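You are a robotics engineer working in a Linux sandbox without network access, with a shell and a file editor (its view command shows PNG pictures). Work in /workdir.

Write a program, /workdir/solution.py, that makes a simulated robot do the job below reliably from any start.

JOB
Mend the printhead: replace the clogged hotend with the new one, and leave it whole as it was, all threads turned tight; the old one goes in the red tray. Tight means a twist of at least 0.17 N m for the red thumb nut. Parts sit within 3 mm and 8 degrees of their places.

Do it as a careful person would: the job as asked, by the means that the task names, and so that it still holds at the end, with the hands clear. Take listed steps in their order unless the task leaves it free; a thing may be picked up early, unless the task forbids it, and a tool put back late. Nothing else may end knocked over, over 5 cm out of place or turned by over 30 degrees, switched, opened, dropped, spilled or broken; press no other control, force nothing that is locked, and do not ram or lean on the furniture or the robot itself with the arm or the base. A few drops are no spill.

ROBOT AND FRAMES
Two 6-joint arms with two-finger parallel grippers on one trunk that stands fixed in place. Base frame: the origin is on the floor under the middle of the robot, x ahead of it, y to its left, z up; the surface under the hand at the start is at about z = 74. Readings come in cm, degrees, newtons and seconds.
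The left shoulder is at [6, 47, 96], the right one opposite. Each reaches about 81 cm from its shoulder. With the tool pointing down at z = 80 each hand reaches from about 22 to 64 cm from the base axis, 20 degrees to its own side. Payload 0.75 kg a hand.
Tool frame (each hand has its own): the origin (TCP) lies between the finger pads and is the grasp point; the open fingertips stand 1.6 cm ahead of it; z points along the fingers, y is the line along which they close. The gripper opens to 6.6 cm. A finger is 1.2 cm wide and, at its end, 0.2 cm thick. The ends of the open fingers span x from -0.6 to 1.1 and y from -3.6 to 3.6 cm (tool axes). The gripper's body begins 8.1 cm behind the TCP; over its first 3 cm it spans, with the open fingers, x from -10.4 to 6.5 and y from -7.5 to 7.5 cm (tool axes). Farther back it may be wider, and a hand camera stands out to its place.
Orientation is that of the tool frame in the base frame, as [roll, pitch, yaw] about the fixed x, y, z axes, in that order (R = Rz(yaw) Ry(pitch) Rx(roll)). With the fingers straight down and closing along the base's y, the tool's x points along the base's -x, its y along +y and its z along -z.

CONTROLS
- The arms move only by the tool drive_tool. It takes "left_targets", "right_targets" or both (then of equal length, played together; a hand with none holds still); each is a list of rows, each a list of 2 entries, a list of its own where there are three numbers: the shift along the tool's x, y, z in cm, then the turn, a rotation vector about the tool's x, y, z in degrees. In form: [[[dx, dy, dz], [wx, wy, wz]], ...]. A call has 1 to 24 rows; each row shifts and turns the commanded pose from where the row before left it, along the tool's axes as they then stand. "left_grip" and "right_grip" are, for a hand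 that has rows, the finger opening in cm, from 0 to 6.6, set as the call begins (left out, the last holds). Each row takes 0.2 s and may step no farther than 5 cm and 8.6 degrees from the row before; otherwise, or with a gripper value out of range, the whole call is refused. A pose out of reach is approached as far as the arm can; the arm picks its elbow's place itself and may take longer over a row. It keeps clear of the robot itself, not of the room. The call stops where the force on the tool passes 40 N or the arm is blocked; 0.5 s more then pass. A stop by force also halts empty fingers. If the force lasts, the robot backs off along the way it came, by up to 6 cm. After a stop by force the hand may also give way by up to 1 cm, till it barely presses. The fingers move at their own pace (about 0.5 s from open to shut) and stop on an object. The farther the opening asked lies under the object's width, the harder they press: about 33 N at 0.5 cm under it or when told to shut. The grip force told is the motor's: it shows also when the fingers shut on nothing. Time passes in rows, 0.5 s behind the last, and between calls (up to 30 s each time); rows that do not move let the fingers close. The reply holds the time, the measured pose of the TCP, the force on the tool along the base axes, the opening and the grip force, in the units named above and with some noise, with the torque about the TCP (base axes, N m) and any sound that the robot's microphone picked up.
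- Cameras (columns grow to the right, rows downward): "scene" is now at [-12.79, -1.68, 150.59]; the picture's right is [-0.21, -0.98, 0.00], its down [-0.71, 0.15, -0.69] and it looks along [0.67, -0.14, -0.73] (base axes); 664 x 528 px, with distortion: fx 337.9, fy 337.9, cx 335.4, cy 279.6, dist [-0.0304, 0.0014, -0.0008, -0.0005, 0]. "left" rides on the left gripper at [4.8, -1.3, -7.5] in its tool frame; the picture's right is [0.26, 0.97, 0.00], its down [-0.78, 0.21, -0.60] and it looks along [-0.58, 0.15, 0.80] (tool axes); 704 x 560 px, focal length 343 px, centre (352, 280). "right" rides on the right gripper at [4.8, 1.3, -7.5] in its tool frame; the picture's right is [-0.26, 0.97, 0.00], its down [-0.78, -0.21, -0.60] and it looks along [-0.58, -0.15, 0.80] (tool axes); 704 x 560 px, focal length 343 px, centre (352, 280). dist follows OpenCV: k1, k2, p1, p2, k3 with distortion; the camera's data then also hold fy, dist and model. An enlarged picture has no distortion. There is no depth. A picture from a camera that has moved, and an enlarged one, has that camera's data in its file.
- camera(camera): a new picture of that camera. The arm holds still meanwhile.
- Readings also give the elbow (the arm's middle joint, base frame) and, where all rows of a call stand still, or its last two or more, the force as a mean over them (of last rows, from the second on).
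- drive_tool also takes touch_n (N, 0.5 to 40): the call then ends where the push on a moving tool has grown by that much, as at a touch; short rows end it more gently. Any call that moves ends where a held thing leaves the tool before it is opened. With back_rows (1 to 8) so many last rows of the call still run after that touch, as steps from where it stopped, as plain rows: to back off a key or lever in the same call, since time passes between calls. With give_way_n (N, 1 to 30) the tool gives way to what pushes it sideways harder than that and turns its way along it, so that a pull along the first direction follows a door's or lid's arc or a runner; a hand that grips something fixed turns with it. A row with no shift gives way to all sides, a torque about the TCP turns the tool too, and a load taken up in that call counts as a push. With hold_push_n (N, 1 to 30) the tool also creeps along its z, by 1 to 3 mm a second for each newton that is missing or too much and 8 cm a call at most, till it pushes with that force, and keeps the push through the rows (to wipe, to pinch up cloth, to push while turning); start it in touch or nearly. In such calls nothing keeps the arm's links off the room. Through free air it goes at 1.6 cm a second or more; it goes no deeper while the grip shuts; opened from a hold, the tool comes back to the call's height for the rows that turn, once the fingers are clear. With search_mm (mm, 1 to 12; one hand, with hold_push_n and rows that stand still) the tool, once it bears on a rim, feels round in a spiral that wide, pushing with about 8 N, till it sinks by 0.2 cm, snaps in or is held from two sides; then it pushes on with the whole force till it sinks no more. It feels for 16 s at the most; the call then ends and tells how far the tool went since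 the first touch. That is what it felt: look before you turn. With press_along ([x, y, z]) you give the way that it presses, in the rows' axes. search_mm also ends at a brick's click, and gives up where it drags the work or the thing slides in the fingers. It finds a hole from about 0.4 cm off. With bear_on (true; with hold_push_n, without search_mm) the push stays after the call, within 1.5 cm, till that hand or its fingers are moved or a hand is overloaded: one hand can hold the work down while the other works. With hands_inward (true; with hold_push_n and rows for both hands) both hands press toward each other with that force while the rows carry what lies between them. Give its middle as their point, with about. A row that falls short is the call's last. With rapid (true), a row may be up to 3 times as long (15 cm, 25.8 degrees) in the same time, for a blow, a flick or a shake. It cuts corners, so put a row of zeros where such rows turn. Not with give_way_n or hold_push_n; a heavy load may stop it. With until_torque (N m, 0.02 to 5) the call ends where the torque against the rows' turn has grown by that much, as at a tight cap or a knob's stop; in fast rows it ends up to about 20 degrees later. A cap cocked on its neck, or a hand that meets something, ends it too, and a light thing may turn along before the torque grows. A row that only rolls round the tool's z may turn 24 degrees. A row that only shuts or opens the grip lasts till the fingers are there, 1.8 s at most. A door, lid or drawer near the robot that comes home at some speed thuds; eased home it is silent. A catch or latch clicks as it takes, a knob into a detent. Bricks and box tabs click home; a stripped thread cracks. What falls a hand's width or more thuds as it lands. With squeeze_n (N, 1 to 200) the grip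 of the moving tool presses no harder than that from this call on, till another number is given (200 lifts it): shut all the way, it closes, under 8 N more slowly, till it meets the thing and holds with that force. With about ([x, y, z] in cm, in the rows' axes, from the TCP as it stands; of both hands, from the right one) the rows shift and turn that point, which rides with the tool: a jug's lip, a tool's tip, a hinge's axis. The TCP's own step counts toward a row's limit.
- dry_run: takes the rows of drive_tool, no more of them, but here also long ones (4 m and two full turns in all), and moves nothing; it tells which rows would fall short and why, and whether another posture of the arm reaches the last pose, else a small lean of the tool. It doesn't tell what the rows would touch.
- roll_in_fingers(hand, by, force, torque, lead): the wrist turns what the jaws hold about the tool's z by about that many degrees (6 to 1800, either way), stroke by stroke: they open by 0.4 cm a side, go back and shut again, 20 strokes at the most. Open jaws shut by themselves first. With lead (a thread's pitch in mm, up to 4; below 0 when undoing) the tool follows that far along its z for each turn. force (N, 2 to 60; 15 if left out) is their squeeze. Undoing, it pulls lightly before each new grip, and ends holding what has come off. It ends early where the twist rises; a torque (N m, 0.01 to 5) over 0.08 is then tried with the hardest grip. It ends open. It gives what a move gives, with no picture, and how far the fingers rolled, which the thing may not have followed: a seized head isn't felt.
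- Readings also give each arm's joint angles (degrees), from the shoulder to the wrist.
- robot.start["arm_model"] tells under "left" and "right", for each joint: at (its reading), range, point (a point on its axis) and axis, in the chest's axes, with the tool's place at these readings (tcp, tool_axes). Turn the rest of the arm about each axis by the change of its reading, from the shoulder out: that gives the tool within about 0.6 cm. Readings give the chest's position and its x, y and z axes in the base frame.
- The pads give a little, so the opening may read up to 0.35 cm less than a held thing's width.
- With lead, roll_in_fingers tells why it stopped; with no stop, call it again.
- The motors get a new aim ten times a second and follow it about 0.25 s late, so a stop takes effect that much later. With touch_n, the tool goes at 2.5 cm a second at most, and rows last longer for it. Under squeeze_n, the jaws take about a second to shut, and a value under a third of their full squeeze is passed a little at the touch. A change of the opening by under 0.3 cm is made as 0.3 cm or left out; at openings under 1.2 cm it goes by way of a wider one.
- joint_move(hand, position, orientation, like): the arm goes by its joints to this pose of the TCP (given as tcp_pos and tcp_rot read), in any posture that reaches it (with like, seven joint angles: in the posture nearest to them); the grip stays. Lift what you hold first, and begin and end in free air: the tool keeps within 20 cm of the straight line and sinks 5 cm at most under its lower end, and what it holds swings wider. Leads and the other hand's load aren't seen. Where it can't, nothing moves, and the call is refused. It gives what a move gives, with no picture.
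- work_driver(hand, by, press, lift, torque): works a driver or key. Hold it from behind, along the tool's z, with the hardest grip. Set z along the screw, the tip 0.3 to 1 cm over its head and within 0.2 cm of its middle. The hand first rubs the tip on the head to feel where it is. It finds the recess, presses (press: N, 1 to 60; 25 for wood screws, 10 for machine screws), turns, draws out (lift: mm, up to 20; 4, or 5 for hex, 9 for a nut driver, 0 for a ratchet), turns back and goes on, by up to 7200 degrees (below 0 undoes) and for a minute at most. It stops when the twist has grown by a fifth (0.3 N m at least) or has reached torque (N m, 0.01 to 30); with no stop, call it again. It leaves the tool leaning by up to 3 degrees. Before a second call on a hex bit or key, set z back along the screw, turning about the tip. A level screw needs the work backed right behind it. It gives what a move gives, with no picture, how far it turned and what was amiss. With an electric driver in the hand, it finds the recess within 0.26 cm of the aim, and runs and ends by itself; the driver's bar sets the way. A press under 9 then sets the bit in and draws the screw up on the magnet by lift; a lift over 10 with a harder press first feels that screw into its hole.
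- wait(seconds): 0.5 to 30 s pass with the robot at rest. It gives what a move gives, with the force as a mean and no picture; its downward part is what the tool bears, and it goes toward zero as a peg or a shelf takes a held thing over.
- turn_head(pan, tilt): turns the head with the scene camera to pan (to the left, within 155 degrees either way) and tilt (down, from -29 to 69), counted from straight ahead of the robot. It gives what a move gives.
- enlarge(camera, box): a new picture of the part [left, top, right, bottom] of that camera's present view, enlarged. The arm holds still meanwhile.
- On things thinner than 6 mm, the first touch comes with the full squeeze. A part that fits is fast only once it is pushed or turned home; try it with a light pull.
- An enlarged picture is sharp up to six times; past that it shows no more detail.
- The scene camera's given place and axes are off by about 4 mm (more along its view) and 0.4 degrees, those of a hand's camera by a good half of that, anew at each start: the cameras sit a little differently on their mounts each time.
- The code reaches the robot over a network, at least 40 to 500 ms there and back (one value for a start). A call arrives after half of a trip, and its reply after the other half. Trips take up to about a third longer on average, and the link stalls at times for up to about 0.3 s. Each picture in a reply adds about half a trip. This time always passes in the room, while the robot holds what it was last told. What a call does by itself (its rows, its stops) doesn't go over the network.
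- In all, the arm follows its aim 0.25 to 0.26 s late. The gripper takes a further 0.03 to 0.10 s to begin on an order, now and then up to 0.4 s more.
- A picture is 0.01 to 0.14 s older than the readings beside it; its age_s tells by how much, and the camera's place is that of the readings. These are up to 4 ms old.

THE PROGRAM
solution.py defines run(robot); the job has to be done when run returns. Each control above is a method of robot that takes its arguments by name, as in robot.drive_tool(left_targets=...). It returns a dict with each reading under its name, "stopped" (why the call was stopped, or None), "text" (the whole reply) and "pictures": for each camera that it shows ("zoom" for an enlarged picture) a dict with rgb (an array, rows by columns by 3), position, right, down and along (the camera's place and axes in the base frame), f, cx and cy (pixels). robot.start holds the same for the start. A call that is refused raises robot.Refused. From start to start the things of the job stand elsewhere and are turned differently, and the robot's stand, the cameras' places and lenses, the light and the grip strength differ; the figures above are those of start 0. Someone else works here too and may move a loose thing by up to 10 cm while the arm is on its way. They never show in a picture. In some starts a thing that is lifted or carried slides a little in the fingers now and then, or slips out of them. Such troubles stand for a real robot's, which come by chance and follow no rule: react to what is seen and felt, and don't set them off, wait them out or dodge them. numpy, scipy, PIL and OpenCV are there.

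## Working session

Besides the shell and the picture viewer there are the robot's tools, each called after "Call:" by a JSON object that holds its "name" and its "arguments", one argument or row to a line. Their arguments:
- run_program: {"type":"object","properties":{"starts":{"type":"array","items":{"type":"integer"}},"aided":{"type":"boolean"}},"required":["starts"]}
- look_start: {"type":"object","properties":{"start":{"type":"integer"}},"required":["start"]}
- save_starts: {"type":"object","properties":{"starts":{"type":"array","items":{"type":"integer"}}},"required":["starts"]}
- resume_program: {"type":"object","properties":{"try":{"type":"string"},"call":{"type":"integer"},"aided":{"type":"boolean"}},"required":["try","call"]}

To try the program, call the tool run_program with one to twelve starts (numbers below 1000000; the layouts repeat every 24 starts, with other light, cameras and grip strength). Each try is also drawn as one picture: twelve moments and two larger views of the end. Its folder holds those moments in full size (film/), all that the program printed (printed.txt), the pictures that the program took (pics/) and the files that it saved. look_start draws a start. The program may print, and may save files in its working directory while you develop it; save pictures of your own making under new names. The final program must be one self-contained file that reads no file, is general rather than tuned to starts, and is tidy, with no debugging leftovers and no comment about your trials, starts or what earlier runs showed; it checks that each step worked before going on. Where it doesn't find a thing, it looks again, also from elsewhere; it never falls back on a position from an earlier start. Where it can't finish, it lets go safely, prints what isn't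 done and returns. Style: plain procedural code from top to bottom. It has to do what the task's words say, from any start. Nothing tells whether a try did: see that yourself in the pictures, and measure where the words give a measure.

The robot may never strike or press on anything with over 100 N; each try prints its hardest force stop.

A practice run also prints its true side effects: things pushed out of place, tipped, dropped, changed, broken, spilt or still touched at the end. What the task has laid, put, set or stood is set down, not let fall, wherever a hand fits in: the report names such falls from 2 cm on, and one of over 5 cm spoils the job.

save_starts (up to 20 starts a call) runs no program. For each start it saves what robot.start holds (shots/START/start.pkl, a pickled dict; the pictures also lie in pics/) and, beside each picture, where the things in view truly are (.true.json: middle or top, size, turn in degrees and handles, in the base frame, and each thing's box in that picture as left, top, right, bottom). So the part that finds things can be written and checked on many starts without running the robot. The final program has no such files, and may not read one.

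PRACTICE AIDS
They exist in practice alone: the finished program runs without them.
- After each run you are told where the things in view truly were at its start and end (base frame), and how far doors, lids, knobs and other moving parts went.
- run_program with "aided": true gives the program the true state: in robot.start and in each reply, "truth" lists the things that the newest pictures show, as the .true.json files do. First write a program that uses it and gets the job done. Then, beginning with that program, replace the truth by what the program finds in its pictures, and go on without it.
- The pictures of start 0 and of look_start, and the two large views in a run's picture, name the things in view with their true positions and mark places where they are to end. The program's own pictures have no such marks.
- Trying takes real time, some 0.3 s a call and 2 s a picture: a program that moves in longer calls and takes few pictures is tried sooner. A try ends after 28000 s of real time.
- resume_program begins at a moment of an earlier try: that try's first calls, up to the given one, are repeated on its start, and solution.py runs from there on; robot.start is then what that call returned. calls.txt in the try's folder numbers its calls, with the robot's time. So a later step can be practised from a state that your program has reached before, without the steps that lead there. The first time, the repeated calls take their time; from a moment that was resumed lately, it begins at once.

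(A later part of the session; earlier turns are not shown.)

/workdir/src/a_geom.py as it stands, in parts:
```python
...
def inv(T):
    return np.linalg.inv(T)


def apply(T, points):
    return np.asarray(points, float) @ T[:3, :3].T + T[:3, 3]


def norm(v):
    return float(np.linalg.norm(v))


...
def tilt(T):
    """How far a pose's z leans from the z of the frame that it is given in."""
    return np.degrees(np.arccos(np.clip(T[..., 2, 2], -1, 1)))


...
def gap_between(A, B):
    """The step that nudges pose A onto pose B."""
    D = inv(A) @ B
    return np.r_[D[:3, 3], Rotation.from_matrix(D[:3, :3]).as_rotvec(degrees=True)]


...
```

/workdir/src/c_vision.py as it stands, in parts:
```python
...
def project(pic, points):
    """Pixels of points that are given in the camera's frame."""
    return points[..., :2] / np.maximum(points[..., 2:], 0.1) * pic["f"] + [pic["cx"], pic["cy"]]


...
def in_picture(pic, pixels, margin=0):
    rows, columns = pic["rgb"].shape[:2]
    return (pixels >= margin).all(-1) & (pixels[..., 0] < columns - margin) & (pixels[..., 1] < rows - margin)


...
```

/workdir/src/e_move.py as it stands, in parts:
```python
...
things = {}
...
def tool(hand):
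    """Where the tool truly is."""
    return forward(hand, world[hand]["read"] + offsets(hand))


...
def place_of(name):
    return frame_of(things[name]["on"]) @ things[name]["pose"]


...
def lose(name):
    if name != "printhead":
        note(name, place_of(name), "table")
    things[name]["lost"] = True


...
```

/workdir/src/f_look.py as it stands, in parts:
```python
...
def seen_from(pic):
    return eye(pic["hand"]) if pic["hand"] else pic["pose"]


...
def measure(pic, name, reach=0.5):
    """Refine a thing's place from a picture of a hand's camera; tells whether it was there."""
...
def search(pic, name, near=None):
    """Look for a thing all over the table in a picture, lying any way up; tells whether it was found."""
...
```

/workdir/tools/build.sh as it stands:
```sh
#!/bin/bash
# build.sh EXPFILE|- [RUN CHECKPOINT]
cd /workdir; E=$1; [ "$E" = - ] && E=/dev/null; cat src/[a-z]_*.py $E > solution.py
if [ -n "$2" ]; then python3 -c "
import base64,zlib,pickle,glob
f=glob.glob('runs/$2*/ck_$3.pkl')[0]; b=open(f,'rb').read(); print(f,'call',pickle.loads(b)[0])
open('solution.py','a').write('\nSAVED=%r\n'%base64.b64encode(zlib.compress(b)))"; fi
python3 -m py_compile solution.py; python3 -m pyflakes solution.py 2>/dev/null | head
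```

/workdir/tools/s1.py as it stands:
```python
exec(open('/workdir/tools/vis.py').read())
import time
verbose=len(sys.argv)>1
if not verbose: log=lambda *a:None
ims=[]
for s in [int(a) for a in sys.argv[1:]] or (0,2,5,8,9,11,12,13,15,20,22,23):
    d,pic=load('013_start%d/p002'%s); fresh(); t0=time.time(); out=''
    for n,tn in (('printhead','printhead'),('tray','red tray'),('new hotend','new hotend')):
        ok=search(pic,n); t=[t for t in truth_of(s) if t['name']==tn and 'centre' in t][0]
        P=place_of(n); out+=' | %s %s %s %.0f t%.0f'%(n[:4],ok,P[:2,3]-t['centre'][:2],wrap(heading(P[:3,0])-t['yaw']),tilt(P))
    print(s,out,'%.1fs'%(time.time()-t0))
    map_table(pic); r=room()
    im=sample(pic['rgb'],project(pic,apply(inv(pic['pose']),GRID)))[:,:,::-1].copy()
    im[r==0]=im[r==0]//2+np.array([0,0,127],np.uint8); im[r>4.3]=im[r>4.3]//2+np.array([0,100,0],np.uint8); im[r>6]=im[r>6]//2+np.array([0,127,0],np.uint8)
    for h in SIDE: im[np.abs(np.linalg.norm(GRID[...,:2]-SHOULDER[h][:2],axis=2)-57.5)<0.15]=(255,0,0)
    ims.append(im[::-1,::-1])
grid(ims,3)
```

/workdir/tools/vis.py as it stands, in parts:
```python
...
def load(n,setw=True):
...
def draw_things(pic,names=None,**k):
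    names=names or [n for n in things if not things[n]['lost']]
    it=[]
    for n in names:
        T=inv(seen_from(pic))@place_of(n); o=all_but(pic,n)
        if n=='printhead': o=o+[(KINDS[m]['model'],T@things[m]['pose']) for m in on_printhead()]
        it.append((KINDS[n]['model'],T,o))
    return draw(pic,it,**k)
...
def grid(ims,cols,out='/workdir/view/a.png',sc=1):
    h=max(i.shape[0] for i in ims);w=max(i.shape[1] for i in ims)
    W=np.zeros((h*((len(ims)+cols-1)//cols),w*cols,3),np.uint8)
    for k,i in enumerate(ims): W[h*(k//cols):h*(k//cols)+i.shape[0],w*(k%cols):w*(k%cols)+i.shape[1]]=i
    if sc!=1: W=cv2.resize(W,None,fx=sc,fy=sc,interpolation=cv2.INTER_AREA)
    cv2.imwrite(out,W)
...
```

```bash
cd /workdir && nproc && ls runs | tail -12 && cat > tools/reg.py <<'EOF'
exec(open('/workdir/tools/vis.py').read())
import time,collections
log=lambda *a:None
res=collections.defaultdict(list)
last=[None]
def debug_measure(pic,name,expected,T,share): last[0]=(share,gap_between(expected,T))
for run in sys.argv[1:]:
  for f in sorted(glob.glob('/workdir/runs/%s/p*.pkl'%run)):
    d,pic=load(f)
    if not pic['hand']: continue
    for t in things.values(): t.setdefault('rough',False)
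    out=''
    for name in things:
        if things[name]['lost']: continue
        P=place_of(name)[:3,3]
        u=project(pic,apply(inv(seen_from(pic)),P))
        if not in_picture(pic,u,60) or norm(P-tool(pic['hand'])[:3,3])>14: continue
        if name!='printhead' and norm(u-[352,280])>250: continue
        t0=time.time(); ok=measure(pic,name); s,g=last[0]
        out+=' | %s(%s) %.2f d%.2f a%.0f %.1fs'%(name[:6],things[name]['on'][:1],s,norm(g[:3]),norm(g[3:]),time.time()-t0)
    print(f[-19:-4],out,flush=True)
EOF
(python3 tools/reg.py 019_start8 > /tmp/r8.txt &) ; (python3 tools/reg.py 019_start3 > /tmp/r3.txt &); python3 tools/s1.py; sleep 20; cat /tmp/r8.txt
```

```text
2
013_start23
013_start5
013_start8
013_start9
014_start1
015_start1
016_start1
017_start1
018_start1
019_start0
019_start3
019_start8
0  | prin True [ 0.36 -0.69] 0 t0 | tray True [ 0.22 -0.8 ] -0 t0 | new  True [ 0.66 -0.32] 0 t30 1.0s
2  | prin True [ 0.75 -0.29] 0 t0 | tray True [ 0.84 -0.37] 179 t0 | new  True [0.98 0.2 ] 0 t0 1.0s
5  | prin True [-0.22 -0.24] -1 t0 | tray True [-0.5   0.01] -2 t0 | new  True [ 0.37 -0.09] -3 t30 0.8s
8  | prin True [0.35 0.8 ] -0 t0 | tray True [0.18 0.65] 0 t0 | new  True [1.01 1.03] 3 t30 0.8s
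9  | prin True [-0.18 -0.6 ] 1 t0 | tray True [-0.12 -0.56] -1 t0 | new  True [ 0.26 -0.68] 90 t90 0.7s
11  | prin True [0.06 0.19] -1 t0 | tray True [0.11 0.41] -179 t0 | new  True [0.54 0.49] 1 t30 1.2s
12  | prin True [ 0.28 -0.09] -1 t0 | tray True [0.34 0.23] 1 t0 | new  True [0.7  0.18] 9 t0 1.4s
13  | prin True [-0.55  0.13] 0 t0 | tray True [-0.49  0.35] -180 t0 | new  True [-0.24  0.31] -1 t30 1.5s
15  | prin True [0.14 1.22] 0 t0 | tray True [0.35 1.18] 178 t0 | new  True [0.49 1.39] 3 t17 1.3s
20  | prin True [0.12 0.12] -0 t0 | tray True [0.24 0.14] 179 t0 | new  True [0.35 0.28] -7 t17 1.3s
22  | prin True [-0.1   0.11] -0 t0 | tray True [-0.06  0.15] -1 t0 | new  True [0.29 0.2 ] 1 t17 1.4s
23  | prin True [-0.9   0.36] 1 t0 | tray True [-0.93  0.3 ] 178 t0 | new  True [-0.52  0.24] 2 t30 1.4s
019_start8/p002 
019_start8/p003  | cover(p) 0.18 d0.21 a2 0.4s | old ho(p) 0.37 d0.05 a2 0.7s | first (p) 0.06 d0.22 a0 0.2s | second(p) 0.01 d0.07 a0 0.1s
019_start8/p004  | cover(p) 0.78 d0.20 a0 0.1s | old ho(p) 0.88 d0.11 a38 0.2s | second(p) 1.00 d0.24 a0 0.0s
019_start8/p005  | cover(p) 0.88 d0.13 a0 0.1s | old ho(p) 0.59 d0.14 a0 0.3s | first (p) 0.95 d0.20 a0 0.0s | second(p) 0.98 d0.12 a0 0.0s
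019_start8/p006 
019_start8/p007  | cover(p) 0.27 d0.53 a4 0.4s | old ho(p) 0.60 d0.37 a70 0.7s | first (p) 0.10 d0.09 a0 0.3s | second(p) 0.23 d0.57 a0 0.2s
019_start8/p008  | cover(p) 0.89 d0.19 a0 0.0s | old ho(p) 0.66 d0.16 a2 0.6s | first (p) 0.95 d0.23 a0 0.0s | second(p) 0.99 d0.18 a0 0.0s
019_start8/p009  | cover(p) 0.75 d0.22 a1 0.2s | old ho(p) 0.00 d0.00 a0 0.0s | first (p) 0.97 d0.22 a0 0.0s | second(p) 1.00 d0.23 a0 0.0s
019_start8/p010  | printh(p) 0.90 d0.09 a0 0.1s | cover(p) 0.83 d0.02 a1 0.0s | old ho(p) 0.00 d0.00 a0 0.0s | first (p) 1.00 d0.03 a0 0.0s
019_start8/p011  | printh(p) 0.91 d0.01 a0 0.1s | cover(p) 0.86 d0.01 a0 0.0s | old ho(p) 0.00 d0.00 a0 0.0s | first (p) 0.99 d0.10 a0 0.0s
019_start8/p012  | printh(p) 0.93 d0.01 a1 0.1s | cover(p) 0.80 d0.02 a0 0.0s | old ho(p) 0.00 d0.00 a0 0.0s | first (p) 0.99 d0.11 a0 0.0s
019_start8/p013  | printh(p) 0.93 d0.03 a1 0.2s | cover(p) 0.81 d0.01 a0 0.1s | old ho(p) 0.00 d0.00 a0 0.0s | first (p) 0.98 d0.05 a0 0.1s
019_start8/p014  | printh(p) 0.91 d0.04 a0 0.2s | cover(p) 0.82 d0.01 a0 0.1s | old ho(p) 0.00 d0.00 a0 0.0s | first (p) 0.99 d0.07 a0 0.1s
019_start8/p015  | printh(p) 0.92 d0.03 a0 0.2s | cover(p) 0.81 d0.01 a0 0.1s | old ho(p) 0.00 d0.00 a0 0.0s | first (p) 0.98 d0.07 a0 0.1s
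019_start8/p016  | printh(p) 0.93 d0.02 a1 0.1s | cover(p) 0.82 d0.01 a0 0.1s | old ho(p) 0.00 d0.00 a0 0.0s | first (p) 0.98 d0.05 a0 0.1s
019_start8/p017  | printh(p) 0.91 d0.15 a1 0.4s | cover(p) 0.85 d0.02 a0 0.1s | old ho(p) 0.00 d0.00 a0 0.0s | first (p) 1.00 d0.11 a0 0.1s
019_start8/p018  | first (l) 0.85 d0.18 a0 0.1s
019_start8/p019  | first (t) 0.99 d0.25 a0 0.2s
019_start8/p020  | printh(p) 0.96 d0.24 a1 0.2s | cover(p) 0.92 d0.04 a0 0.0s | old ho(p) 0.00 d0.00 a0 0.0s | second(p) 0.96 d0.07 a0 0.0s
019_start8/p021  | printh(p) 0.87 d0.05 a0 0.2s | cover(p) 0.95 d0.03 a0 0.0s | old ho(p) 0.00 d0.00 a0 0.0s | second(p) 0.98 d0.02 a0 0.0s
019_start8/p022  | printh(p) 0.82 d0.04 a0 0.3s | cover(p) 0.87 d0.03 a1 0.1s | old ho(p) 0.00 d0.00 a0 0.0s | second(p) 0.98 d0.09 a0 0.1s
019_start8/p023  | printh(p) 0.88 d0.06 a0 0.3s | cover(p) 0.96 d0.04 a1 0.0s | old ho(p) 0.00 d0.00 a0 0.0s | second(p) 0.94 d0.04 a0 0.0s
019_start8/p024  | printh(p) 0.90 d0.05 a0 0.2s | cover(p) 0.94 d0.04 a1 0.0s | old ho(p) 0.00 d0.00 a0 0.0s | second(p) 0.93 d0.12 a0 0.1s
019_start8/p025  | printh(p) 0.91 d0.02 a0 0.2s | cover(p) 0.93 d0.04 a1 0.0s | old ho(p) 0.00 d0.00 a0 0.0s | second(p) 0.94 d0.10 a0 0.1s
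019_start8/p026  | printh(p) 0.90 d0.03 a0 0.2s | cover(p) 0.94 d0.04 a1 0.0s | old ho(p) 0.00 d0.00 a0 0.0s | second(p) 0.90 d0.09 a0 0.0s
019_start8/p027  | printh(p) 0.90 d0.12 a1 0.2s | cover(p) 0.93 d0.04 a1 0.0s | old ho(p) 0.00 d0.00 a0 0.0s | second(p) 0.88 d0.28 a0 0.0s
019_start8/p028  | second(r) 0.85 d0.13 a0 0.0s
019_start8/p029  | second(t) 0.96 d0.15 a0 0.0s
019_start8/p030  | printh(p) 0.95 d0.20 a1 0.1s | cover(p) 0.94 d0.03 a1 0.0s | old ho(p) 0.86 d0.01 a1 1.0s
019_start8/p031  | printh(p) 0.93 d0.02 a0 0.1s | cover(p) 0.88 d0.03 a1 0.1s | old ho(p) 0.85 d0.03 a2 1.0s
019_start8/p032  | printh(p) 0.89 d0.06 a2 0.3s | cover(l) 0.97 d0.06 a1 0.1s | old ho(p) 0.86 d0.02 a0 0.7s
019_start8/p033  | cover(l) 0.93 d0.05 a3 0.0s
019_start8/p034  | cover(t) 0.94 d0.10 a1 0.0s
019_start8/p035 
019_start8/p036  | printh(p) 0.95 d0.14 a1 0.1s | old ho(p) 0.80 d0.01 a1 0.4s
019_start8/p037  | printh(p) 0.88 d0.06 a0 0.1s | old ho(p) 0.75 d0.01 a0 0.4s
019_start8/p038  | printh(p) 0.96 d0.06 a0 0.0s | old ho(r) 0.92 d0.05 a0 0.0s
019_start8/p039  | tray(t) 0.88 d0.11 a3 0.0s | old ho(r) 0.73 d0.01 a1 0.6s
019_start8/p040  | tray(t) 1.00 d0.03 a0 0.0s | old ho(r) 0.77 d0.02 a0 0.7s
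019_start8/p041  | tray(t) 0.00 d0.00 a0 0.0s | old ho(t) 0.74 d0.42 a20 0.7s
019_start8/p042  | new ho(t) 0.22 d0.05 a1 0.1s
019_start8/p043  | new ho(t) 0.82 d0.07 a2 0.5s
019_start8/p044  | new ho(t) 0.82 d0.24 a4 0.4s
019_start8/p046  | new ho(t) 0.50 d0.36 a50 0.4s
019_start8/p047  | new ho(t) 0.93 d0.12 a109 0.5s
019_start8/p048  | new ho(t) 0.92 d0.03 a82 0.4s
019_start8/p049  | new ho(t) 0.92 d0.11 a77 0.4s
019_start8/p050  | new ho(l) 0.95 d0.18 a77 0.6s
019_start8/p051  | printh(p) 0.97 d0.07 a0 0.0s | new ho(l) 0.76 d0.03 a82 0.5s
019_start8/p052  | printh(p) 0.91 d0.06 a0 0.0s | new ho(l) 0.82 d0.05 a83 0.7s
019_start8/p053  | printh(p) 0.96 d0.01 a0 0.0s | new ho(l) 0.71 d0.05 a82 0.6s
019_start8/p054  | new ho(l) 0.82 d0.15 a88 0.7s
019_start8/p055  | new ho(l) 0.76 d0.16 a27 1.5s
019_start8/p056  | new ho(l) 0.76 d0.14 a88 1.5s
019_start8/p057  | new ho(l) 0.80 d0.13 a88 1.4s
019_start8/p058  | new ho(l) 0.81 d0.15 a94 0.9s
019_start8/p059  | new ho(l) 0.77 d0.05 a88 0.8s
```

```bash
cd /workdir && cat > /tmp/t1.py <<'EOF'
exec(open('/workdir/tools/vis.py').read())
import time
ims=[]
for n,name in (('019_start3/p052','cover'),('019_start3/p053','cover'),('019_start3/p055','cover'),('019_start3/p056','cover'),('019_start8/p045','new hotend'),('019_start8/p046','new hotend')):
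    d,pic=load(n)
    for t in things.values(): t.setdefault('rough',False)
    last=place_of(name)[:2,3]; lose(name); t0=time.time()
    L=log; log=lambda *a:None
    ok=search(pic,name,last)
    if ok and pic['hand']: m=measure(pic,name)
    else: m=None
    log=L
    print(n,pic['hand'],ok,m,place_of(name)[:3,3],'tilt %.0f'%tilt(place_of(name)),'%.1fs'%(time.time()-t0), [ (t['name'],t.get('centre'),t.get('tilt')) for t in (d['truth'] or []) if t['name'].endswith(name) ])
    ims.append(draw_things(pic,[name] if ok else None,gamma=0.7))
grid(ims,3,sc=0.7)
EOF
python3 /tmp/t1.py; tail -22 /tmp/r3.txt
```

```text
019_start3/p052 left False None [28.09 13.96 76.58] tilt 0 0.1s [('fan cover', [23.2, 20.4, 76.3], 153)]
019_start3/p053 None True None [23.82 21.   76.48] tilt 152 0.8s [('fan cover', [23.2, 20.4, 76.3], 153)]
019_start3/p055 left True True [24.06 20.29 76.42] tilt 151 1.8s [('fan cover', [23.2, 20.4, 76.3], 153)]
019_start3/p056 None True None [23.83 21.   76.48] tilt 152 1.0s [('fan cover', [23.2, 20.4, 76.3], 153)]
019_start8/p045 None True None [39.62 23.54 75.16] tilt 30 0.3s [('new hotend', [38.6, 22.5, 75.7], 98)]
019_start8/p046 left True True [38.94 22.52 75.57] tilt 81 1.3s [('new hotend', [38.6, 22.5, 75.7], 98)]
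019_start3/p041  | tray(t) 1.00 d0.04 a1 0.0s | old ho(t) 0.84 d0.32 a5 0.6s
019_start3/p042  | new ho(t) 0.42 d0.75 a33 0.4s
019_start3/p043  | new ho(t) 0.94 d0.02 a1 0.0s
019_start3/p044  | new ho(t) 0.92 d0.05 a0 0.0s
019_start3/p045  | new ho(l) 0.93 d0.06 a5 0.0s
019_start3/p046  | printh(p) 1.00 d0.05 a1 0.0s | new ho(l) 0.80 d0.01 a5 0.4s
019_start3/p047  | printh(p) 0.99 d0.04 a0 0.0s | new ho(l) 0.81 d0.01 a2 0.5s
019_start3/p048  | printh(p) 0.99 d0.02 a0 0.0s | new ho(l) 0.82 d0.00 a1 0.5s
019_start3/p049  | printh(p) 0.98 d0.08 a1 0.0s | new ho(l) 0.73 d0.01 a0 0.4s
019_start3/p050  | printh(p) 0.98 d0.08 a0 0.1s | new ho(p) 0.71 d0.04 a2 0.5s
019_start3/p051  | cover(t) 0.00 d0.00 a0 0.2s
019_start3/p052  | new ho(p) 0.79 d0.08 a3 0.2s
019_start3/p054  | cover(t) 0.48 d0.47 a5 0.1s
019_start3/p055 
019_start3/p057  | cover(t) 0.47 d0.34 a8 0.1s
019_start3/p058 
019_start3/p060  | cover(t) 0.50 d0.45 a6 0.1s
019_start3/p061 
019_start3/p063  | cover(t) 0.47 d0.49 a5 0.1s
019_start3/p064 
019_start3/p066  | cover(t) 0.47 d0.45 a5 0.1s
019_start3/p067 
```

```bash
cd /workdir && tools/build.sh -
```

```text
(no output)
```

Call:
{"name": "run_program", "arguments": {
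  "starts": [0,8],
  "aided": true
}}

```text
start 0: the program ran to its end; ended at 932 s after 502 calls; force stops 0; side effects: none; picture: runs/020_start0/film.png
truly, at the start (base frame, cm): printhead middle [53.2, 10.1, 77.1], turned -52.0 degrees; new hotend middle [48.5, 25.2, 75.7], turned -143.0 degrees; fan cover middle [53.1, 10.0, 78.1], turned -52.0 degrees; red thumb nut middle [52.4, 13.4, 80.6], turned -52.0 degrees; red thumb nut middle [56.2, 8.5, 80.6], turned -52.0 degrees; clogged hotend middle [52.4, 9.5, 77.4], turned -52.0 degrees; red tray top [40.4, -12.3, 74.4], turned -59.0 degrees; red tray middle [40.4, -12.3, 75.2], turned -59.0 degrees; spares board middle [43.9, 37.8, 75.1], turned -78.0 degrees
truly, at the end (base frame, cm): printhead middle [54.5, 7.9, 77.1], turned -58.0 degrees; new hotend middle [53.8, 7.3, 77.4], turned -56.0 degrees; fan cover middle [54.4, 7.8, 78.1], turned -58.0 degrees; red thumb nut middle [54.0, 11.2, 80.6], turned -123.0 degrees; red thumb nut middle [57.4, 6.0, 80.6], turned 95.0 degrees; clogged hotend middle [40.3, -11.9, 75.5], turned 121.0 degrees; red tray top [40.4, -12.3, 74.4], turned -59.0 degrees; spares board middle [44.0, 37.8, 75.1], turned -78.0 degrees; orange t-shirt middle [61.1, -47.2, 77.6], its own corners (two of the hem, then the upper outer ends) [[61.6, -55.1, 74.5], [60.7, -47.9, 74.5], [70.9, -42.2, 74.5], [53.4, -52.7, 74.5]], the middle of its top edge [63.4, -38.8, 74.9], 21% lying open; red tray middle [40.4, -12.3, 75.2], turned -59.0 degrees; laundry bin middle [62.0, -47.5, 78.2], turned 0.0 degrees
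Trying again: the old hotend is not where it was.
Trying again: no hand can take the old hotend to its place.
Trying again: the cover is not where it was.
Trying again: the printhead is not where it was.
The printhead is mended.

start 8: the program ran to its end; ended at 616 s after 423 calls; force stops 0; side effects: none; picture: runs/020_start8/film.png
truly, at the start (base frame, cm): printhead middle [35.0, -2.0, 77.1], turned -66.0 degrees; new hotend middle [37.5, 22.5, 75.7], turned -29.0 degrees; fan cover middle [34.9, -2.1, 78.1], turned -66.0 degrees; red thumb nut middle [35.0, 1.4, 80.6], turned -66.0 degrees; red thumb nut middle [37.5, -4.3, 80.6], turned -66.0 degrees; clogged hotend middle [34.1, -2.4, 77.4], turned -66.0 degrees; red tray top [45.3, -22.8, 74.4], turned -105.0 degrees; red tray middle [45.3, -22.8, 75.2], turned -105.0 degrees; spares board middle [34.9, 26.9, 75.1], turned -95.0 degrees
truly, at the end (base frame, cm): printhead middle [36.5, -4.8, 77.1], turned -67.0 degrees; new hotend middle [35.7, -5.2, 77.4], turned 112.0 degrees; fan cover middle [36.4, -4.9, 78.1], turned -67.0 degrees; red thumb nut middle [36.6, -1.4, 80.6], turned -9.0 degrees; red thumb nut middle [39.0, -7.2, 80.6], turned 34.0 degrees; clogged hotend middle [45.4, -23.0, 75.5], turned -60.0 degrees; red tray top [45.3, -22.8, 74.4], turned -105.0 degrees; spares board middle [35.2, 26.4, 75.1], turned -95.0 degrees; red tray middle [45.3, -22.8, 75.2], turned -105.0 degrees; orange t-shirt middle [61.1, -57.2, 77.6], its own corners (two of the hem, then the upper outer ends) [[61.6, -65.1, 74.5], [60.7, -57.9, 74.5], [70.9, -52.2, 74.5], [53.4, -62.7, 74.5]], the middle of its top edge [63.4, -48.8, 74.9], 21% lying open; laundry bin middle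 [62.0, -57.5, 78.2], turned 0.0 degrees
Trying again: the new hotend cannot be put in place as it is held.
Trying again: the new hotend is not where it was.
Trying again: the printhead is not where it was.
The printhead is mended.
```

View /workdir/runs/020_start8/film.png

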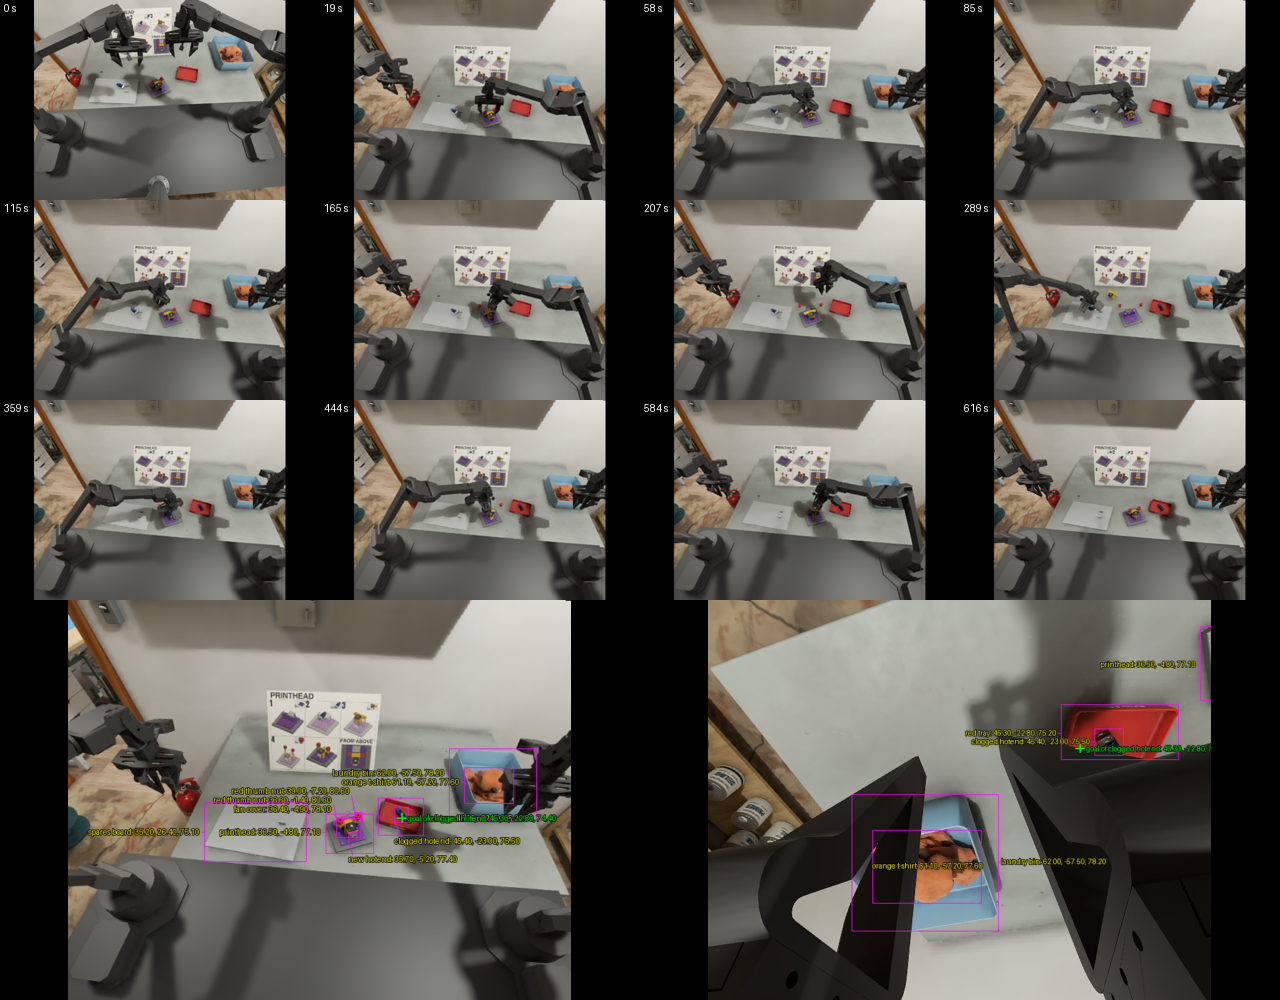

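```bash
cd /workdir && for s in 0 8; do echo == $s; grep -E "checkpoint step|MISHAP|GIVEUP| hold | drag |pull|twists|bears|set down|height|jumped" runs/020_start$s/log.txt | cut -c1-190; done; ls runs/020_start8 | grep -v "^p[0-9]"
```

```text
== 0
   5    6.9 == checkpoint step1 cpu 1 find the things
  13   24.1 == checkpoint step2 cpu 2 get the right hand ready
  23   44.2 == checkpoint step3 cpu 3 get the left hand ready
  23   44.2 drag left 3.00 lean 8.00 by [-9.  1.  0.] clear 4.15 1.75 4.74
  71  152.6 pull 0.00
  77  165.7 pull 0.92
  85  181.4 set down at [ 0.02 -0.17 -0.19]
  89  185.7 == checkpoint step4 cpu 7 take off the first nut
 127  272.1 pull 0.15
 128  274.0 pull 0.41
 134  287.4 pull 1.31
 140  301.0 set down at [-0.03  0.08 -0.2 ]
 144  305.2 == checkpoint step5 cpu 9 take off the second nut
 144  305.2 hold cover left 3.47 2.72 lean 0.00 0.00 [44.   35.5  76.55] tilt 0.00 0.00
 160  332.6 set down at [ 0.37 -0.27  0.58]
 164  336.7 == checkpoint step6 cpu 10 take off the cover
 168  344.8 hold old hotend left 2.10 16.05 lean 32.00 32.00 [ 40.46 -12.41  75.49] tilt 0.00 0.00
 190  391.7 set down at [ 0.23 -0.17 -0.04]
 195  395.8 MISHAP the old hotend is not where it was Traceback (most recent call last):
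 205  417.9 MISHAP no hand can take the old hotend to its place Traceback (most recent call last):
 215  441.9 hold old hotend right 2.10 2.98 lean 8.75 1.00 [ 46.5  -24.5   75.09] tilt 26.73 17.00
 217  449.0 hold old hotend right 2.10 1.20 lean 9.00 8.58 [ 40.4  -12.63  75.49] tilt 17.58 0.00
 236  477.8 set down at [ 0.12  0.05 -0.07]
 240  482.4 == checkpoint step7 cpu 34 put the old hotend in the tray
 244  491.8 hold new hotend left 2.10 1.35 lean 7.98 9.00 [44.71 11.11 77.4 ] tilt 16.96 0.00
 272  534.9 == checkpoint step8 cpu 39 fit the new hotend
 272  534.9 hold cover left 3.47 0.29 lean 0.09 0.00 [44.55 11.06 78.4 ] tilt 0.09 0.00
 277  543.2 MISHAP the cover is not where it was Traceback (most recent call last):
 280  551.2 hold cover left 3.47 0.30 lean 0.58 0.00 [44.55 11.06 78.4 ] tilt 0.58 0.00
 304  584.3 == checkpoint step9 cpu 43 fit the cover
 304  584.3 hold first nut left 2.25 0.01 lean 0.00 0.00 [44.56 15.04 80.55] tilt 0.00 0.00
 325  616.6 bears at [ 0.04 -0.    0.63  0.3   0.36  0.  ]
 327  622.0 pull 0.09
 332  630.4 height 0.48
 337  641.7 height 0.33
 341  651.8 height 0.20
 345  660.0 MISHAP the printhead is not where it was Traceback (most recent call last):
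    height += 0.3 * (wind_up(hand, name, first) - height)
 355  680.2 drag left 3.00 lean 0.00 by [-2.  1.  0.] clear 3.15 1.75 1.12
 375  710.6 height 0.34
 378  718.8 height 0.21
 382  729.8 height 0.09
 397  747.1 twists [-0.02  0.03  0.16  0.39]
 401  751.4 head jumped [-0.3   0.08 -0.02  0.3   0.35 -2.58]
 401  751.4 == checkpoint step10 cpu 49 tighten the first nut
 401  751.4 hold second nut left 2.25 0.01 lean 0.00 0.00 [47.81  9.67 80.55] tilt 0.00 0.00
 435  798.9 bears at [-0.08 -0.05  0.71  0.08 -0.59  0.  ]
 437  804.5 pull 0.09
 443  814.3 height 0.52
 447  824.6 height 0.45
 451  834.9 height 0.36
 456  846.1 height 0.31
 461  858.2 height 0.23
 464  866.6 height 0.14
 476  881.1 twists [-0.03 -0.01  0.2   0.29]
 480  885.2 == checkpoint step11 cpu 54 tighten the second nut
 480  885.2 drag left 3.00 lean 16.00 by [ 9.41 -4.27  0.  ] clear 1.35 1.35 1.16
 497  920.3 == checkpoint step12 cpu 55 put the printhead back
== 8
   5    5.8 == checkpoint step1 cpu 1 find the things
  13   18.8 == checkpoint step2 cpu 2 get the right hand ready
  22   34.0 == checkpoint step3 cpu 3 get the left hand ready
  57  101.0 pull 0.83
  64  113.0 set down at [-0.11  0.08 -0.25]
  68  116.2 == checkpoint step4 cpu 5 take off the first nut
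 105  189.4 pull 0.82
 112  201.5 set down at [-0.02  0.16 -0.16]
 116  204.9 == checkpoint step5 cpu 8 take off the second nut
 116  204.9 hold cover left 3.47 2.85 lean 0.00 0.00 [51.5  13.   76.55] tilt 0.00 0.00
 134  231.0 set down at [-0.1  -0.02 -0.07]
 138  234.4 == checkpoint step6 cpu 8 take off the cover
 142  242.2 hold old hotend right 2.10 0.04 lean 0.00 0.00 [ 45.55 -23.1   75.49] tilt 0.00 0.00
 144  245.1 head jumped [ 0.16  0.07  0.02 -0.08  0.22  1.72]
 161  264.9 set down at [-0.01  0.05  0.11]
 165  268.1 == checkpoint step7 cpu 12 put the old hotend in the tray
 169  275.5 hold new hotend left 2.10 2.08 lean 12.85 0.00 [34.58 -2.85 77.4 ] tilt 12.85 0.00
 182  293.4 MISHAP the new hotend cannot be put in place as it is held Traceback (most recent call last):
    settle(hand, shift(z=height) @ target_for(), speed=1.0)
 188  304.4 set down at [ 0.25 -0.42  0.44]
 193  307.7 MISHAP the new hotend is not where it was Traceback (most recent call last):
 196  313.1 hold new hotend left 2.10 19.03 lean 30.00 23.83 [39.   25.5  75.18] tilt 83.83 30.00
 213  334.4 set down at [ 0.24 -0.2   0.31]
 217  337.8 hold new hotend left 2.10 1.48 lean 8.49 9.00 [34.54 -2.58 77.4 ] tilt 17.48 0.00
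 241  367.3 == checkpoint step8 cpu 25 fit the new hotend
 241  367.3 hold cover left 3.47 0.55 lean 0.52 0.00 [34.38 -2.64 78.4 ] tilt 0.52 0.00
 268  397.4 == checkpoint step9 cpu 26 fit the cover
 268  397.4 hold first nut left 2.25 0.01 lean 0.00 0.00 [35.19  1.28 80.55] tilt 0.00 0.00
 290  422.7 bears at [ 0.01 -0.02  0.58 -0.05  0.1   0.  ]
 292  427.5 pull 0.29
 293  429.1 pull 0.41
 297  434.9 head jumped [-0.37  0.22  0.03 -0.4  -0.43 -0.73]
 298  436.2 height 0.50
 301  443.7 height 0.42
 304  451.6 height 0.33
 308  460.7 height 0.24
 312  469.5 height 0.16
 331  486.0 MISHAP the printhead is not where it was Traceback (most recent call last):
    height += 0.3 * (wind_up(hand, name, first) - height)
 347  510.2 height 0.18
 349  514.0 twists [0.22 0.3 ]
 353  517.4 == checkpoint step10 cpu 32 tighten the first nut
 353  517.4 hold second nut right 2.25 0.01 lean 0.00 0.00 [39.11 -6.62 80.55] tilt 0.00 0.00
 376  541.2 bears at [-0.01  0.08  0.59  0.07  0.    0.  ]
 378  546.0 pull 0.13
 379  547.5 pull 0.19
 383  553.3 head jumped [ 0.22 -0.29 -0.04 -0.28  0.57 -2.24]
 384  554.5 height 0.51
 387  562.1 height 0.43
 390  569.8 height 0.32
 395  579.7 height 0.26
 399  588.2 height 0.20
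 403  597.1 height 0.09
 415  606.7 twists [0.03 0.06 0.24 0.33]
 419  610.1 == checkpoint step11 cpu 35 tighten the second nut
 419  610.1 == checkpoint step12 cpu 35 put the printhead back
calls.txt
ck_off_first_nut.pkl
ck_off_second_nut.pkl
ck_over_cover.pkl
ck_over_first_nut.pkl
ck_over_new_hotend.pkl
ck_over_second_nut.pkl
ck_step1.pkl
ck_step10.pkl
ck_step11.pkl
ck_step12.pkl
ck_step2.pkl
ck_step3.pkl
ck_step4.pkl
ck_step5.pkl
ck_step6.pkl
ck_step7.pkl
ck_step8.pkl
ck_step9.pkl
film
film.png
log.txt
moves.pkl
pics
printed.txt
solution.py
```

```bash
cd /workdir && awk '$1>=165 && $1<=242' runs/020_start8/log.txt | grep -v -E "^ +[0-9]+ +[0-9.]+ +(off|  guess)" | grep -E "^ *[0-9]+ +[0-9.]+ " | cut -c1-230 | grep -v guess | head -110
```

```text
 165  268.1 [p041]
 165  268.1    measure old hotend table 0.78 innov [ 0.23  0.03 -0.13  0.32 14.96 -0.38] [ 45.3  -23.28  75.48]
 165  268.1 == checkpoint step7 cpu 12 put the old hotend in the tray
 166  270.5   r 6  pos [ 45.3  -23.6   88.98] spin -8 F [0.1, 0.2, -4.2] Tz -0.06 gap 3.07 0N  
 167  272.9   r 9  pos [ 28.03 -42.11 102.27] spin 9 F [4.4, 1.2, 1.9] Tz -0.03 gap 3.07 0N  
 168  275.5   l 10 {'left_grip': 6.6} pos [33.56 24.52 83.45] spin 2 F [-4.3, 4.4, 0.7] Tz -0.02 gap 6.59 0N  
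 169  275.5 [p042]
 169  275.5    measure new hotend table 0.79 innov [ 0.   -0.   -0.    0.03  0.19 -0.01] [37.5  22.21 75.62]
 169  275.5 hold new hotend left 2.10 2.08 lean 12.85 0.00 [34.58 -2.85 77.4 ] tilt 12.85 0.00
 170  279.8   l 13 {'left_grip': 6.6} pos [36.08 22.9  82.87] spin -79 F [4.5, -4.5, -3.9] Tz -0.02 gap 6.59 0N  
 171  279.8 [p043]
 171  279.8    measure new hotend table 0.82 innov [ 0.08  0.08 -0.04  0.75 -1.87  0.01] [37.61 22.24 75.6 ]
 172  281.8   l 3 {'left_grip': 3.1} pos [36.63 22.71 79.13] spin -74 F [0.9, 0.6, 2.9] Tz -0.02 gap 3.10 0N  
 173  281.8 [p044]
 173  281.8    measure new hotend table 0.83 innov [-0.02 -0.04  0.01 -0.44  1.63 -0.27] [37.57 22.22 75.6 ]
 174  283.1   l 1  pos [36.93 22.48 78.89] spin -77 F [-5.0, 4.4, 1.6] Tz -0.01 gap 3.10 0N  
 175  284.7   l 5  pos [37.33 22.26 76.78] spin -77 F [-4.2, 2.5, 3.2] Tz 0.08 gap 3.10 0N  
 176  285.9   l 1 {'squeeze_n': 22, 'left_grip': 0.0} pos [37.5  22.29 76.73] spin -78 F [-4.5, 3.3, 4.3] Tz -0.09 gap 2.08 19N  
 177  287.1   l 3  pos [37.51 22.26 77.79] spin -79 F [1.0, -0.5, -6.1] Tz -0.05 gap 2.08 19N  
 178  288.7   l 5  pos [37.53 22.29 80.09] spin -78 F [0.1, 0.3, -6.8] Tz -0.03 gap 2.08 19N  
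 179  288.7 [p045]
 179  288.7    measure new hotend left 0.87 innov [ 0.16  0.04 -0.05 -0.59 -0.9  -0.54] [37.77 22.15 78.93]
 180  290.4   l 3  pos [37.54 22.28 83.96] spin -79 F [0.1, -0.3, -5.3] Tz -0.04 gap 2.08 20N  
 181  293.4   l 12  pos [34.55 -2.72 83.8 ] spin -93 F [-7.0, 11.3, -1.0] Tz 0.02 gap 2.06 19N  
 182  293.4 [p046]
 182  293.4    measure printhead printhead 0.91 innov [-0.29  0.07 -0.02  0.34  0.25 -1.77] [35.4  -2.1  73.98]
 182  293.4    measure new hotend left 0.81 innov [-0.01  0.03 -0.01 -0.05 -5.61  0.21] ('home', [0.18, 0.03, 5.21, 0.22, -5.46, 1.88])
 182  293.4 == checkpoint over new hotend cpu 15 
 182  293.4 MISHAP the new hotend cannot be put in place as it is held Traceback (most recent call last):
 183  295.3   l 4  pos [34.59 -2.74 85.44] spin -93 F [-0.1, -1.7, -5.5] Tz 0.02 gap 2.06 19N  
 184  299.6   l 18  pos [36.72 20.56 83.99] spin 1 F [6.4, -4.8, -2.4] Tz -0.10 gap 2.06 19N  
 185  300.8   l 3  pos [36.51 20.52 79.51] spin -1 F [1.2, -1.5, 2.4] Tz -0.06 gap 2.06 19N  
 186  300.8 [p047]
 186  300.8    measure new hotend left 0.79 innov [ 0.01 -0.    0.   -0.1   1.17  0.08] [36.41 20.41 78.31]
 187  302.6   l 3  pos [36.63 20.48 77.95] spin 2 F [-1.7, 0.8, 8.4] Tz 0.01 gap 2.08 19N  
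 188  304.4   l 6  pos [36.84 20.16 76.72] spin 0 F [-4.1, 2.2, 19.4] Tz -0.04 gap 2.06 19N  
 188  304.4 set down at [ 0.25 -0.42  0.44]
 189  305.1   l 1  pos [36.83 20.14 76.7 ] spin 0 F [-3.3, 2.9, 2.5] Tz -0.04 gap 2.02 18N  
 190  306.1   l 1 {'left_grip': 3.1} pos [36.94 20.1  76.68] spin 0 F [-1.4, 1.1, -1.8] Tz -0.05 gap 3.12 1N  
 191  307.7   l 5  pos [37.2  20.25 80.12] spin 1 F [-0.4, 0.1, -5.0] Tz 0.10 gap 3.12 0N  
 192  307.7 [p048]
 192  307.7    measure new hotend table 0.04 innov [-0.28  0.04  0.   -0.02  0.33 -0.42] [36.59 19.85 75.53]
 193  307.7 [p049]
 193  307.7    measure new hotend table 0.76 innov [-0.04  0.03 -0.01  0.07 -1.84 -1.05] [38.9  25.17 75.2 ]
 193  307.7 MISHAP the new hotend is not where it was Traceback (most recent call last):
 194  310.8   l 1  pos [37.17 20.29 80.17] spin 1 F [-0.8, 0.1, -0.2] Tz -0.03 gap 3.12 0N  
 195  311.6   l 1 {'left_grip': 3.12} pos [37.17 20.29 80.17] spin 1 F [0.2, 0.5, 0.2] Tz -0.06 gap 3.12 0N  
 196  313.1   l 5  pos [37.34 20.68 83.67] spin 1 F [0.4, -0.9, -5.3] Tz 0.05 gap 3.12 0N  
 196  313.1 hold new hotend left 2.10 19.03 lean 30.00 23.83 [39.   25.5  75.18] tilt 83.83 30.00
 197  315.8   l 6 {'left_grip': 6.6} pos [39.54 28.81 81.42] spin -33 F [1.4, -0.5, 2.6] Tz -0.12 gap 6.59 0N  
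 198  315.8 [p050]
 198  315.8    measure new hotend table 0.84 innov [-0.23  0.19 -0.17  0.04 -3.12  0.71] [38.67 25.03 75.41]
 199  317.8   l 1 {'left_grip': 3.1} pos [39.2  26.69 79.43] spin -29 F [-2.7, 1.9, 2.6] Tz -0.12 gap 3.12 0N  
 200  317.8 [p051]
 200  317.8    measure new hotend table 0.82 innov [-0.05 -0.03  0.04  0.11  0.02 -0.16] [38.7  25.06 75.46]
 201  319.4   l 1  pos [39.18 26.65 78.77] spin -30 F [-4.0, 1.7, 2.5] Tz -0.13 gap 3.12 0N  
 202  321.0   l 5  pos [39.02 25.69 76.9 ] spin -32 F [-4.4, 2.0, 3.2] Tz -0.17 gap 3.12 0N  
 203  321.8   l 1  pos [38.92 25.7  76.78] spin -31 F [3.6, -0.1, 6.3] Tz -0.15 gap 3.07 0N  
 204  322.9   l 1 {'squeeze_n': 22, 'left_grip': 0.0} pos [38.84 25.7  76.73] spin -31 F [0.5, 1.3, 7.2] Tz 0.07 gap 2.06 20N  
 205  324.1   l 3  pos [38.8  25.69 77.8 ] spin -30 F [5.6, -2.1, -5.9] Tz 0.10 gap 2.06 19N  
 206  325.9   l 5  pos [38.82 25.74 80.03] spin -26 F [-1.0, 0.4, -5.2] Tz 0.15 gap 2.06 20N  
 207  325.9 [p052]
 207  325.9    measure new hotend left 0.79 innov [-0.14  0.15  0.11  0.16  0.54 -0.34] [38.59 25.18 78.9 ]
 208  327.3   l 1  pos [38.88 25.76 81.22] spin -25 F [-0.9, -0.6, -5.3] Tz 0.13 gap 2.06 20N  
 209  330.1   l 11  pos [39.03 24.86 81.24] spin 32 F [1.3, -2.1, 2.8] Tz 0.13 gap 2.06 20N  
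 210  330.9   l 1  pos [38.85 25.01 79.56] spin 33 F [0.8, -0.7, 2.5] Tz 0.10 gap 2.06 20N  
 211  330.9 [p053]
 211  330.9    measure new hotend left 0.78 innov [ 0.    0.    0.   -0.23  0.69 -0.22] [39.02 25.51 78.41]
 212  332.6   l 3  pos [39.07 24.97 77.79] spin 35 F [-4.1, 3.5, 3.3] Tz 0.12 gap 2.06 20N  
 213  334.4   l 6  pos [39.1  24.78 76.63] spin 37 F [-7.0, 5.1, 16.4] Tz 0.11 gap 2.05 18N  
 213  334.4 set down at [ 0.24 -0.2   0.31]
 214  335.2   l 1  pos [39.1  24.75 76.61] spin 37 F [-0.3, -0.4, 2.6] Tz -0.04 gap 2.03 18N  
 215  336.2   l 1 {'left_grip': 3.1} pos [39.2  24.82 76.78] spin 37 F [0.3, 0.3, 2.6] Tz -0.09 gap 3.09 0N  
 216  337.8   l 5  pos [38.49 23.49 80.  ] spin 36 F [0.1, 0.8, -4.1] Tz -0.12 gap 3.14 0N  
 217  337.8 [p054]
 217  337.8    measure new hotend table 0.80 innov [ -0.45  -0.15  -0.16  -0.38 -12.09   0.72] [39.15 24.82 75.59]
 217  337.8 hold new hotend left 2.10 1.48 lean 8.49 9.00 [34.54 -2.58 77.4 ] tilt 17.48 0.00
 218  339.3   l 1  pos [38.49 23.51 81.02] spin 35 F [-0.8, 1.0, -4.4] Tz -0.09 gap 3.14 0N  
 219  341.5   l 8 {'left_grip': 6.6} pos [39.5  25.84 82.53] spin -11 F [6.9, -3.0, -3.1] Tz -0.09 gap 6.59 0N  
 220  341.5 [p055]
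 220  341.5    measure new hotend table 0.83 innov [ 0.03  0.04  0.02  0.65 -0.79  0.21] [39.14 24.87 75.6 ]
 221  343.3   l 1 {'left_grip': 3.1} pos [39.24 25.38 79.58] spin -10 F [1.1, 0.1, 2.2] Tz -0.09 gap 3.17 0N  
 222  343.3 [p056]
 222  343.3    measure new hotend table 0.82 innov [ 0.01  0.    0.01 -0.02 -0.26 -0.04] [39.14 24.88 75.61]
 223  344.6   l 1  pos [39.33 25.22 78.95] spin -10 F [-0.1, 0.0, 1.9] Tz 0.02 gap 3.10 0N  
 224  346.2   l 5  pos [39.06 24.91 76.79] spin -10 F [0.8, 0.2, 3.5] Tz -0.02 gap 3.10 0N  
 225  347.0   l 1  pos [39.22 24.99 76.8 ] spin -10 F [-6.2, 3.0, 1.8] Tz 0.08 gap 3.10 0N  
 226  348.2   l 1 {'squeeze_n': 22, 'left_grip': 0.0} pos [39.23 25.01 76.79] spin -10 F [-4.6, 1.3, 3.3] Tz 0.01 gap 2.06 19N  
 227  349.4   l 3  pos [39.38 24.9  77.85] spin -10 F [1.6, -0.7, -5.7] Tz 0.05 gap 2.06 19N  
 228  350.9   l 5  pos [39.31 24.99 80.  ] spin -9 F [0.1, -0.8, -5.9] Tz 0.12 gap 2.06 20N  
 229  350.9 [p057]
 229  350.9    measure new hotend left 0.78 innov [ 0.    0.03 -0.02 -0.03 -0.14 -0.27] [39.22 24.89 78.82]
 230  352.7   l 3  pos [39.37 25.08 83.88] spin -8 F [0.8, -0.7, -5.6] Tz 0.04 gap 2.06 20N  
 231  356.9   l 18  pos [34.76 -2.2  84.  ] spin -95 F [-5.2, 9.1, 0.0] Tz 0.08 gap 2.06 20N  
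 232  356.9 [p058]
 232  356.9    measure printhead printhead 0.94 innov [ 0.01  0.02  0.04  0.06  0.06 -0.2 ] [35.46 -2.14 74.04]
 232  356.9    measure new hotend left 0.88 innov [-0.01 -0.01  0.    0.67 -0.39  0.06] ('home', [-0.08, 0.41, 5.38, 1.36, 0.14, 0.79])
 232  356.9 == checkpoint over new hotend cpu 23 
 233  359.0   l 5  pos [34.4  -2.5  80.65] spin -96 F [0.4, -0.6, 3.5] Tz -0.08 gap 2.06 19N  
 234  359.0 [p059]
 234  359.0    measure printhead printhead 0.90 innov [ 0.02 -0.03 -0.   -0.06  0.05 -0.01] [35.41 -2.17 74.  ]
 234  359.0    measure new hotend left 0.85 innov [ 0.    0.   -0.   -0.14  0.05 -0.01] ('home', [0.03, -0.05, 2.05, -0.07, -0.08, -0.13])
 235  361.4   l 6  pos [34.44 -2.45 79.42] spin -97 F [0.0, -0.8, 1.1] Tz -0.02 gap 2.06 20N  
 236  363.1   l 6  pos [34.5  -2.46 78.5 ] spin -96 F [0.8, -2.4, 12.3] Tz 0.01 gap 2.05 19N  
 237  363.1 [p060]
 237  363.1    measure printhead printhead 0.88 innov [-0.01 -0.02 -0.03 -0.05 -0.02 -0.  ] [35.39 -2.15 73.97]
 237  363.1    measure new hotend left 0.78 innov [ 0.   -0.01  0.01  0.71 -2.35  0.38] ('home', [0.06, 0.01, -0.07, 0.7, -2.65, 0.54])
 238  364.8   l 1  pos [34.5  -2.46 78.54] spin -96 F [-1.3, 2.4, 3.6] Tz 0.07 gap 2.05 19N  
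 239  365.8   l 1 {'left_grip': 3.1} pos [34.56 -2.55 78.48] spin -96 F [4.4, -7.2, -0.6] Tz 0.00 gap 3.15 0N  
 240  367.3   l 5  pos [34.29 -2.04 81.68] spin -96 F [6.2, -10.0, -3.0] Tz 0.09 gap 3.15 0N  
```

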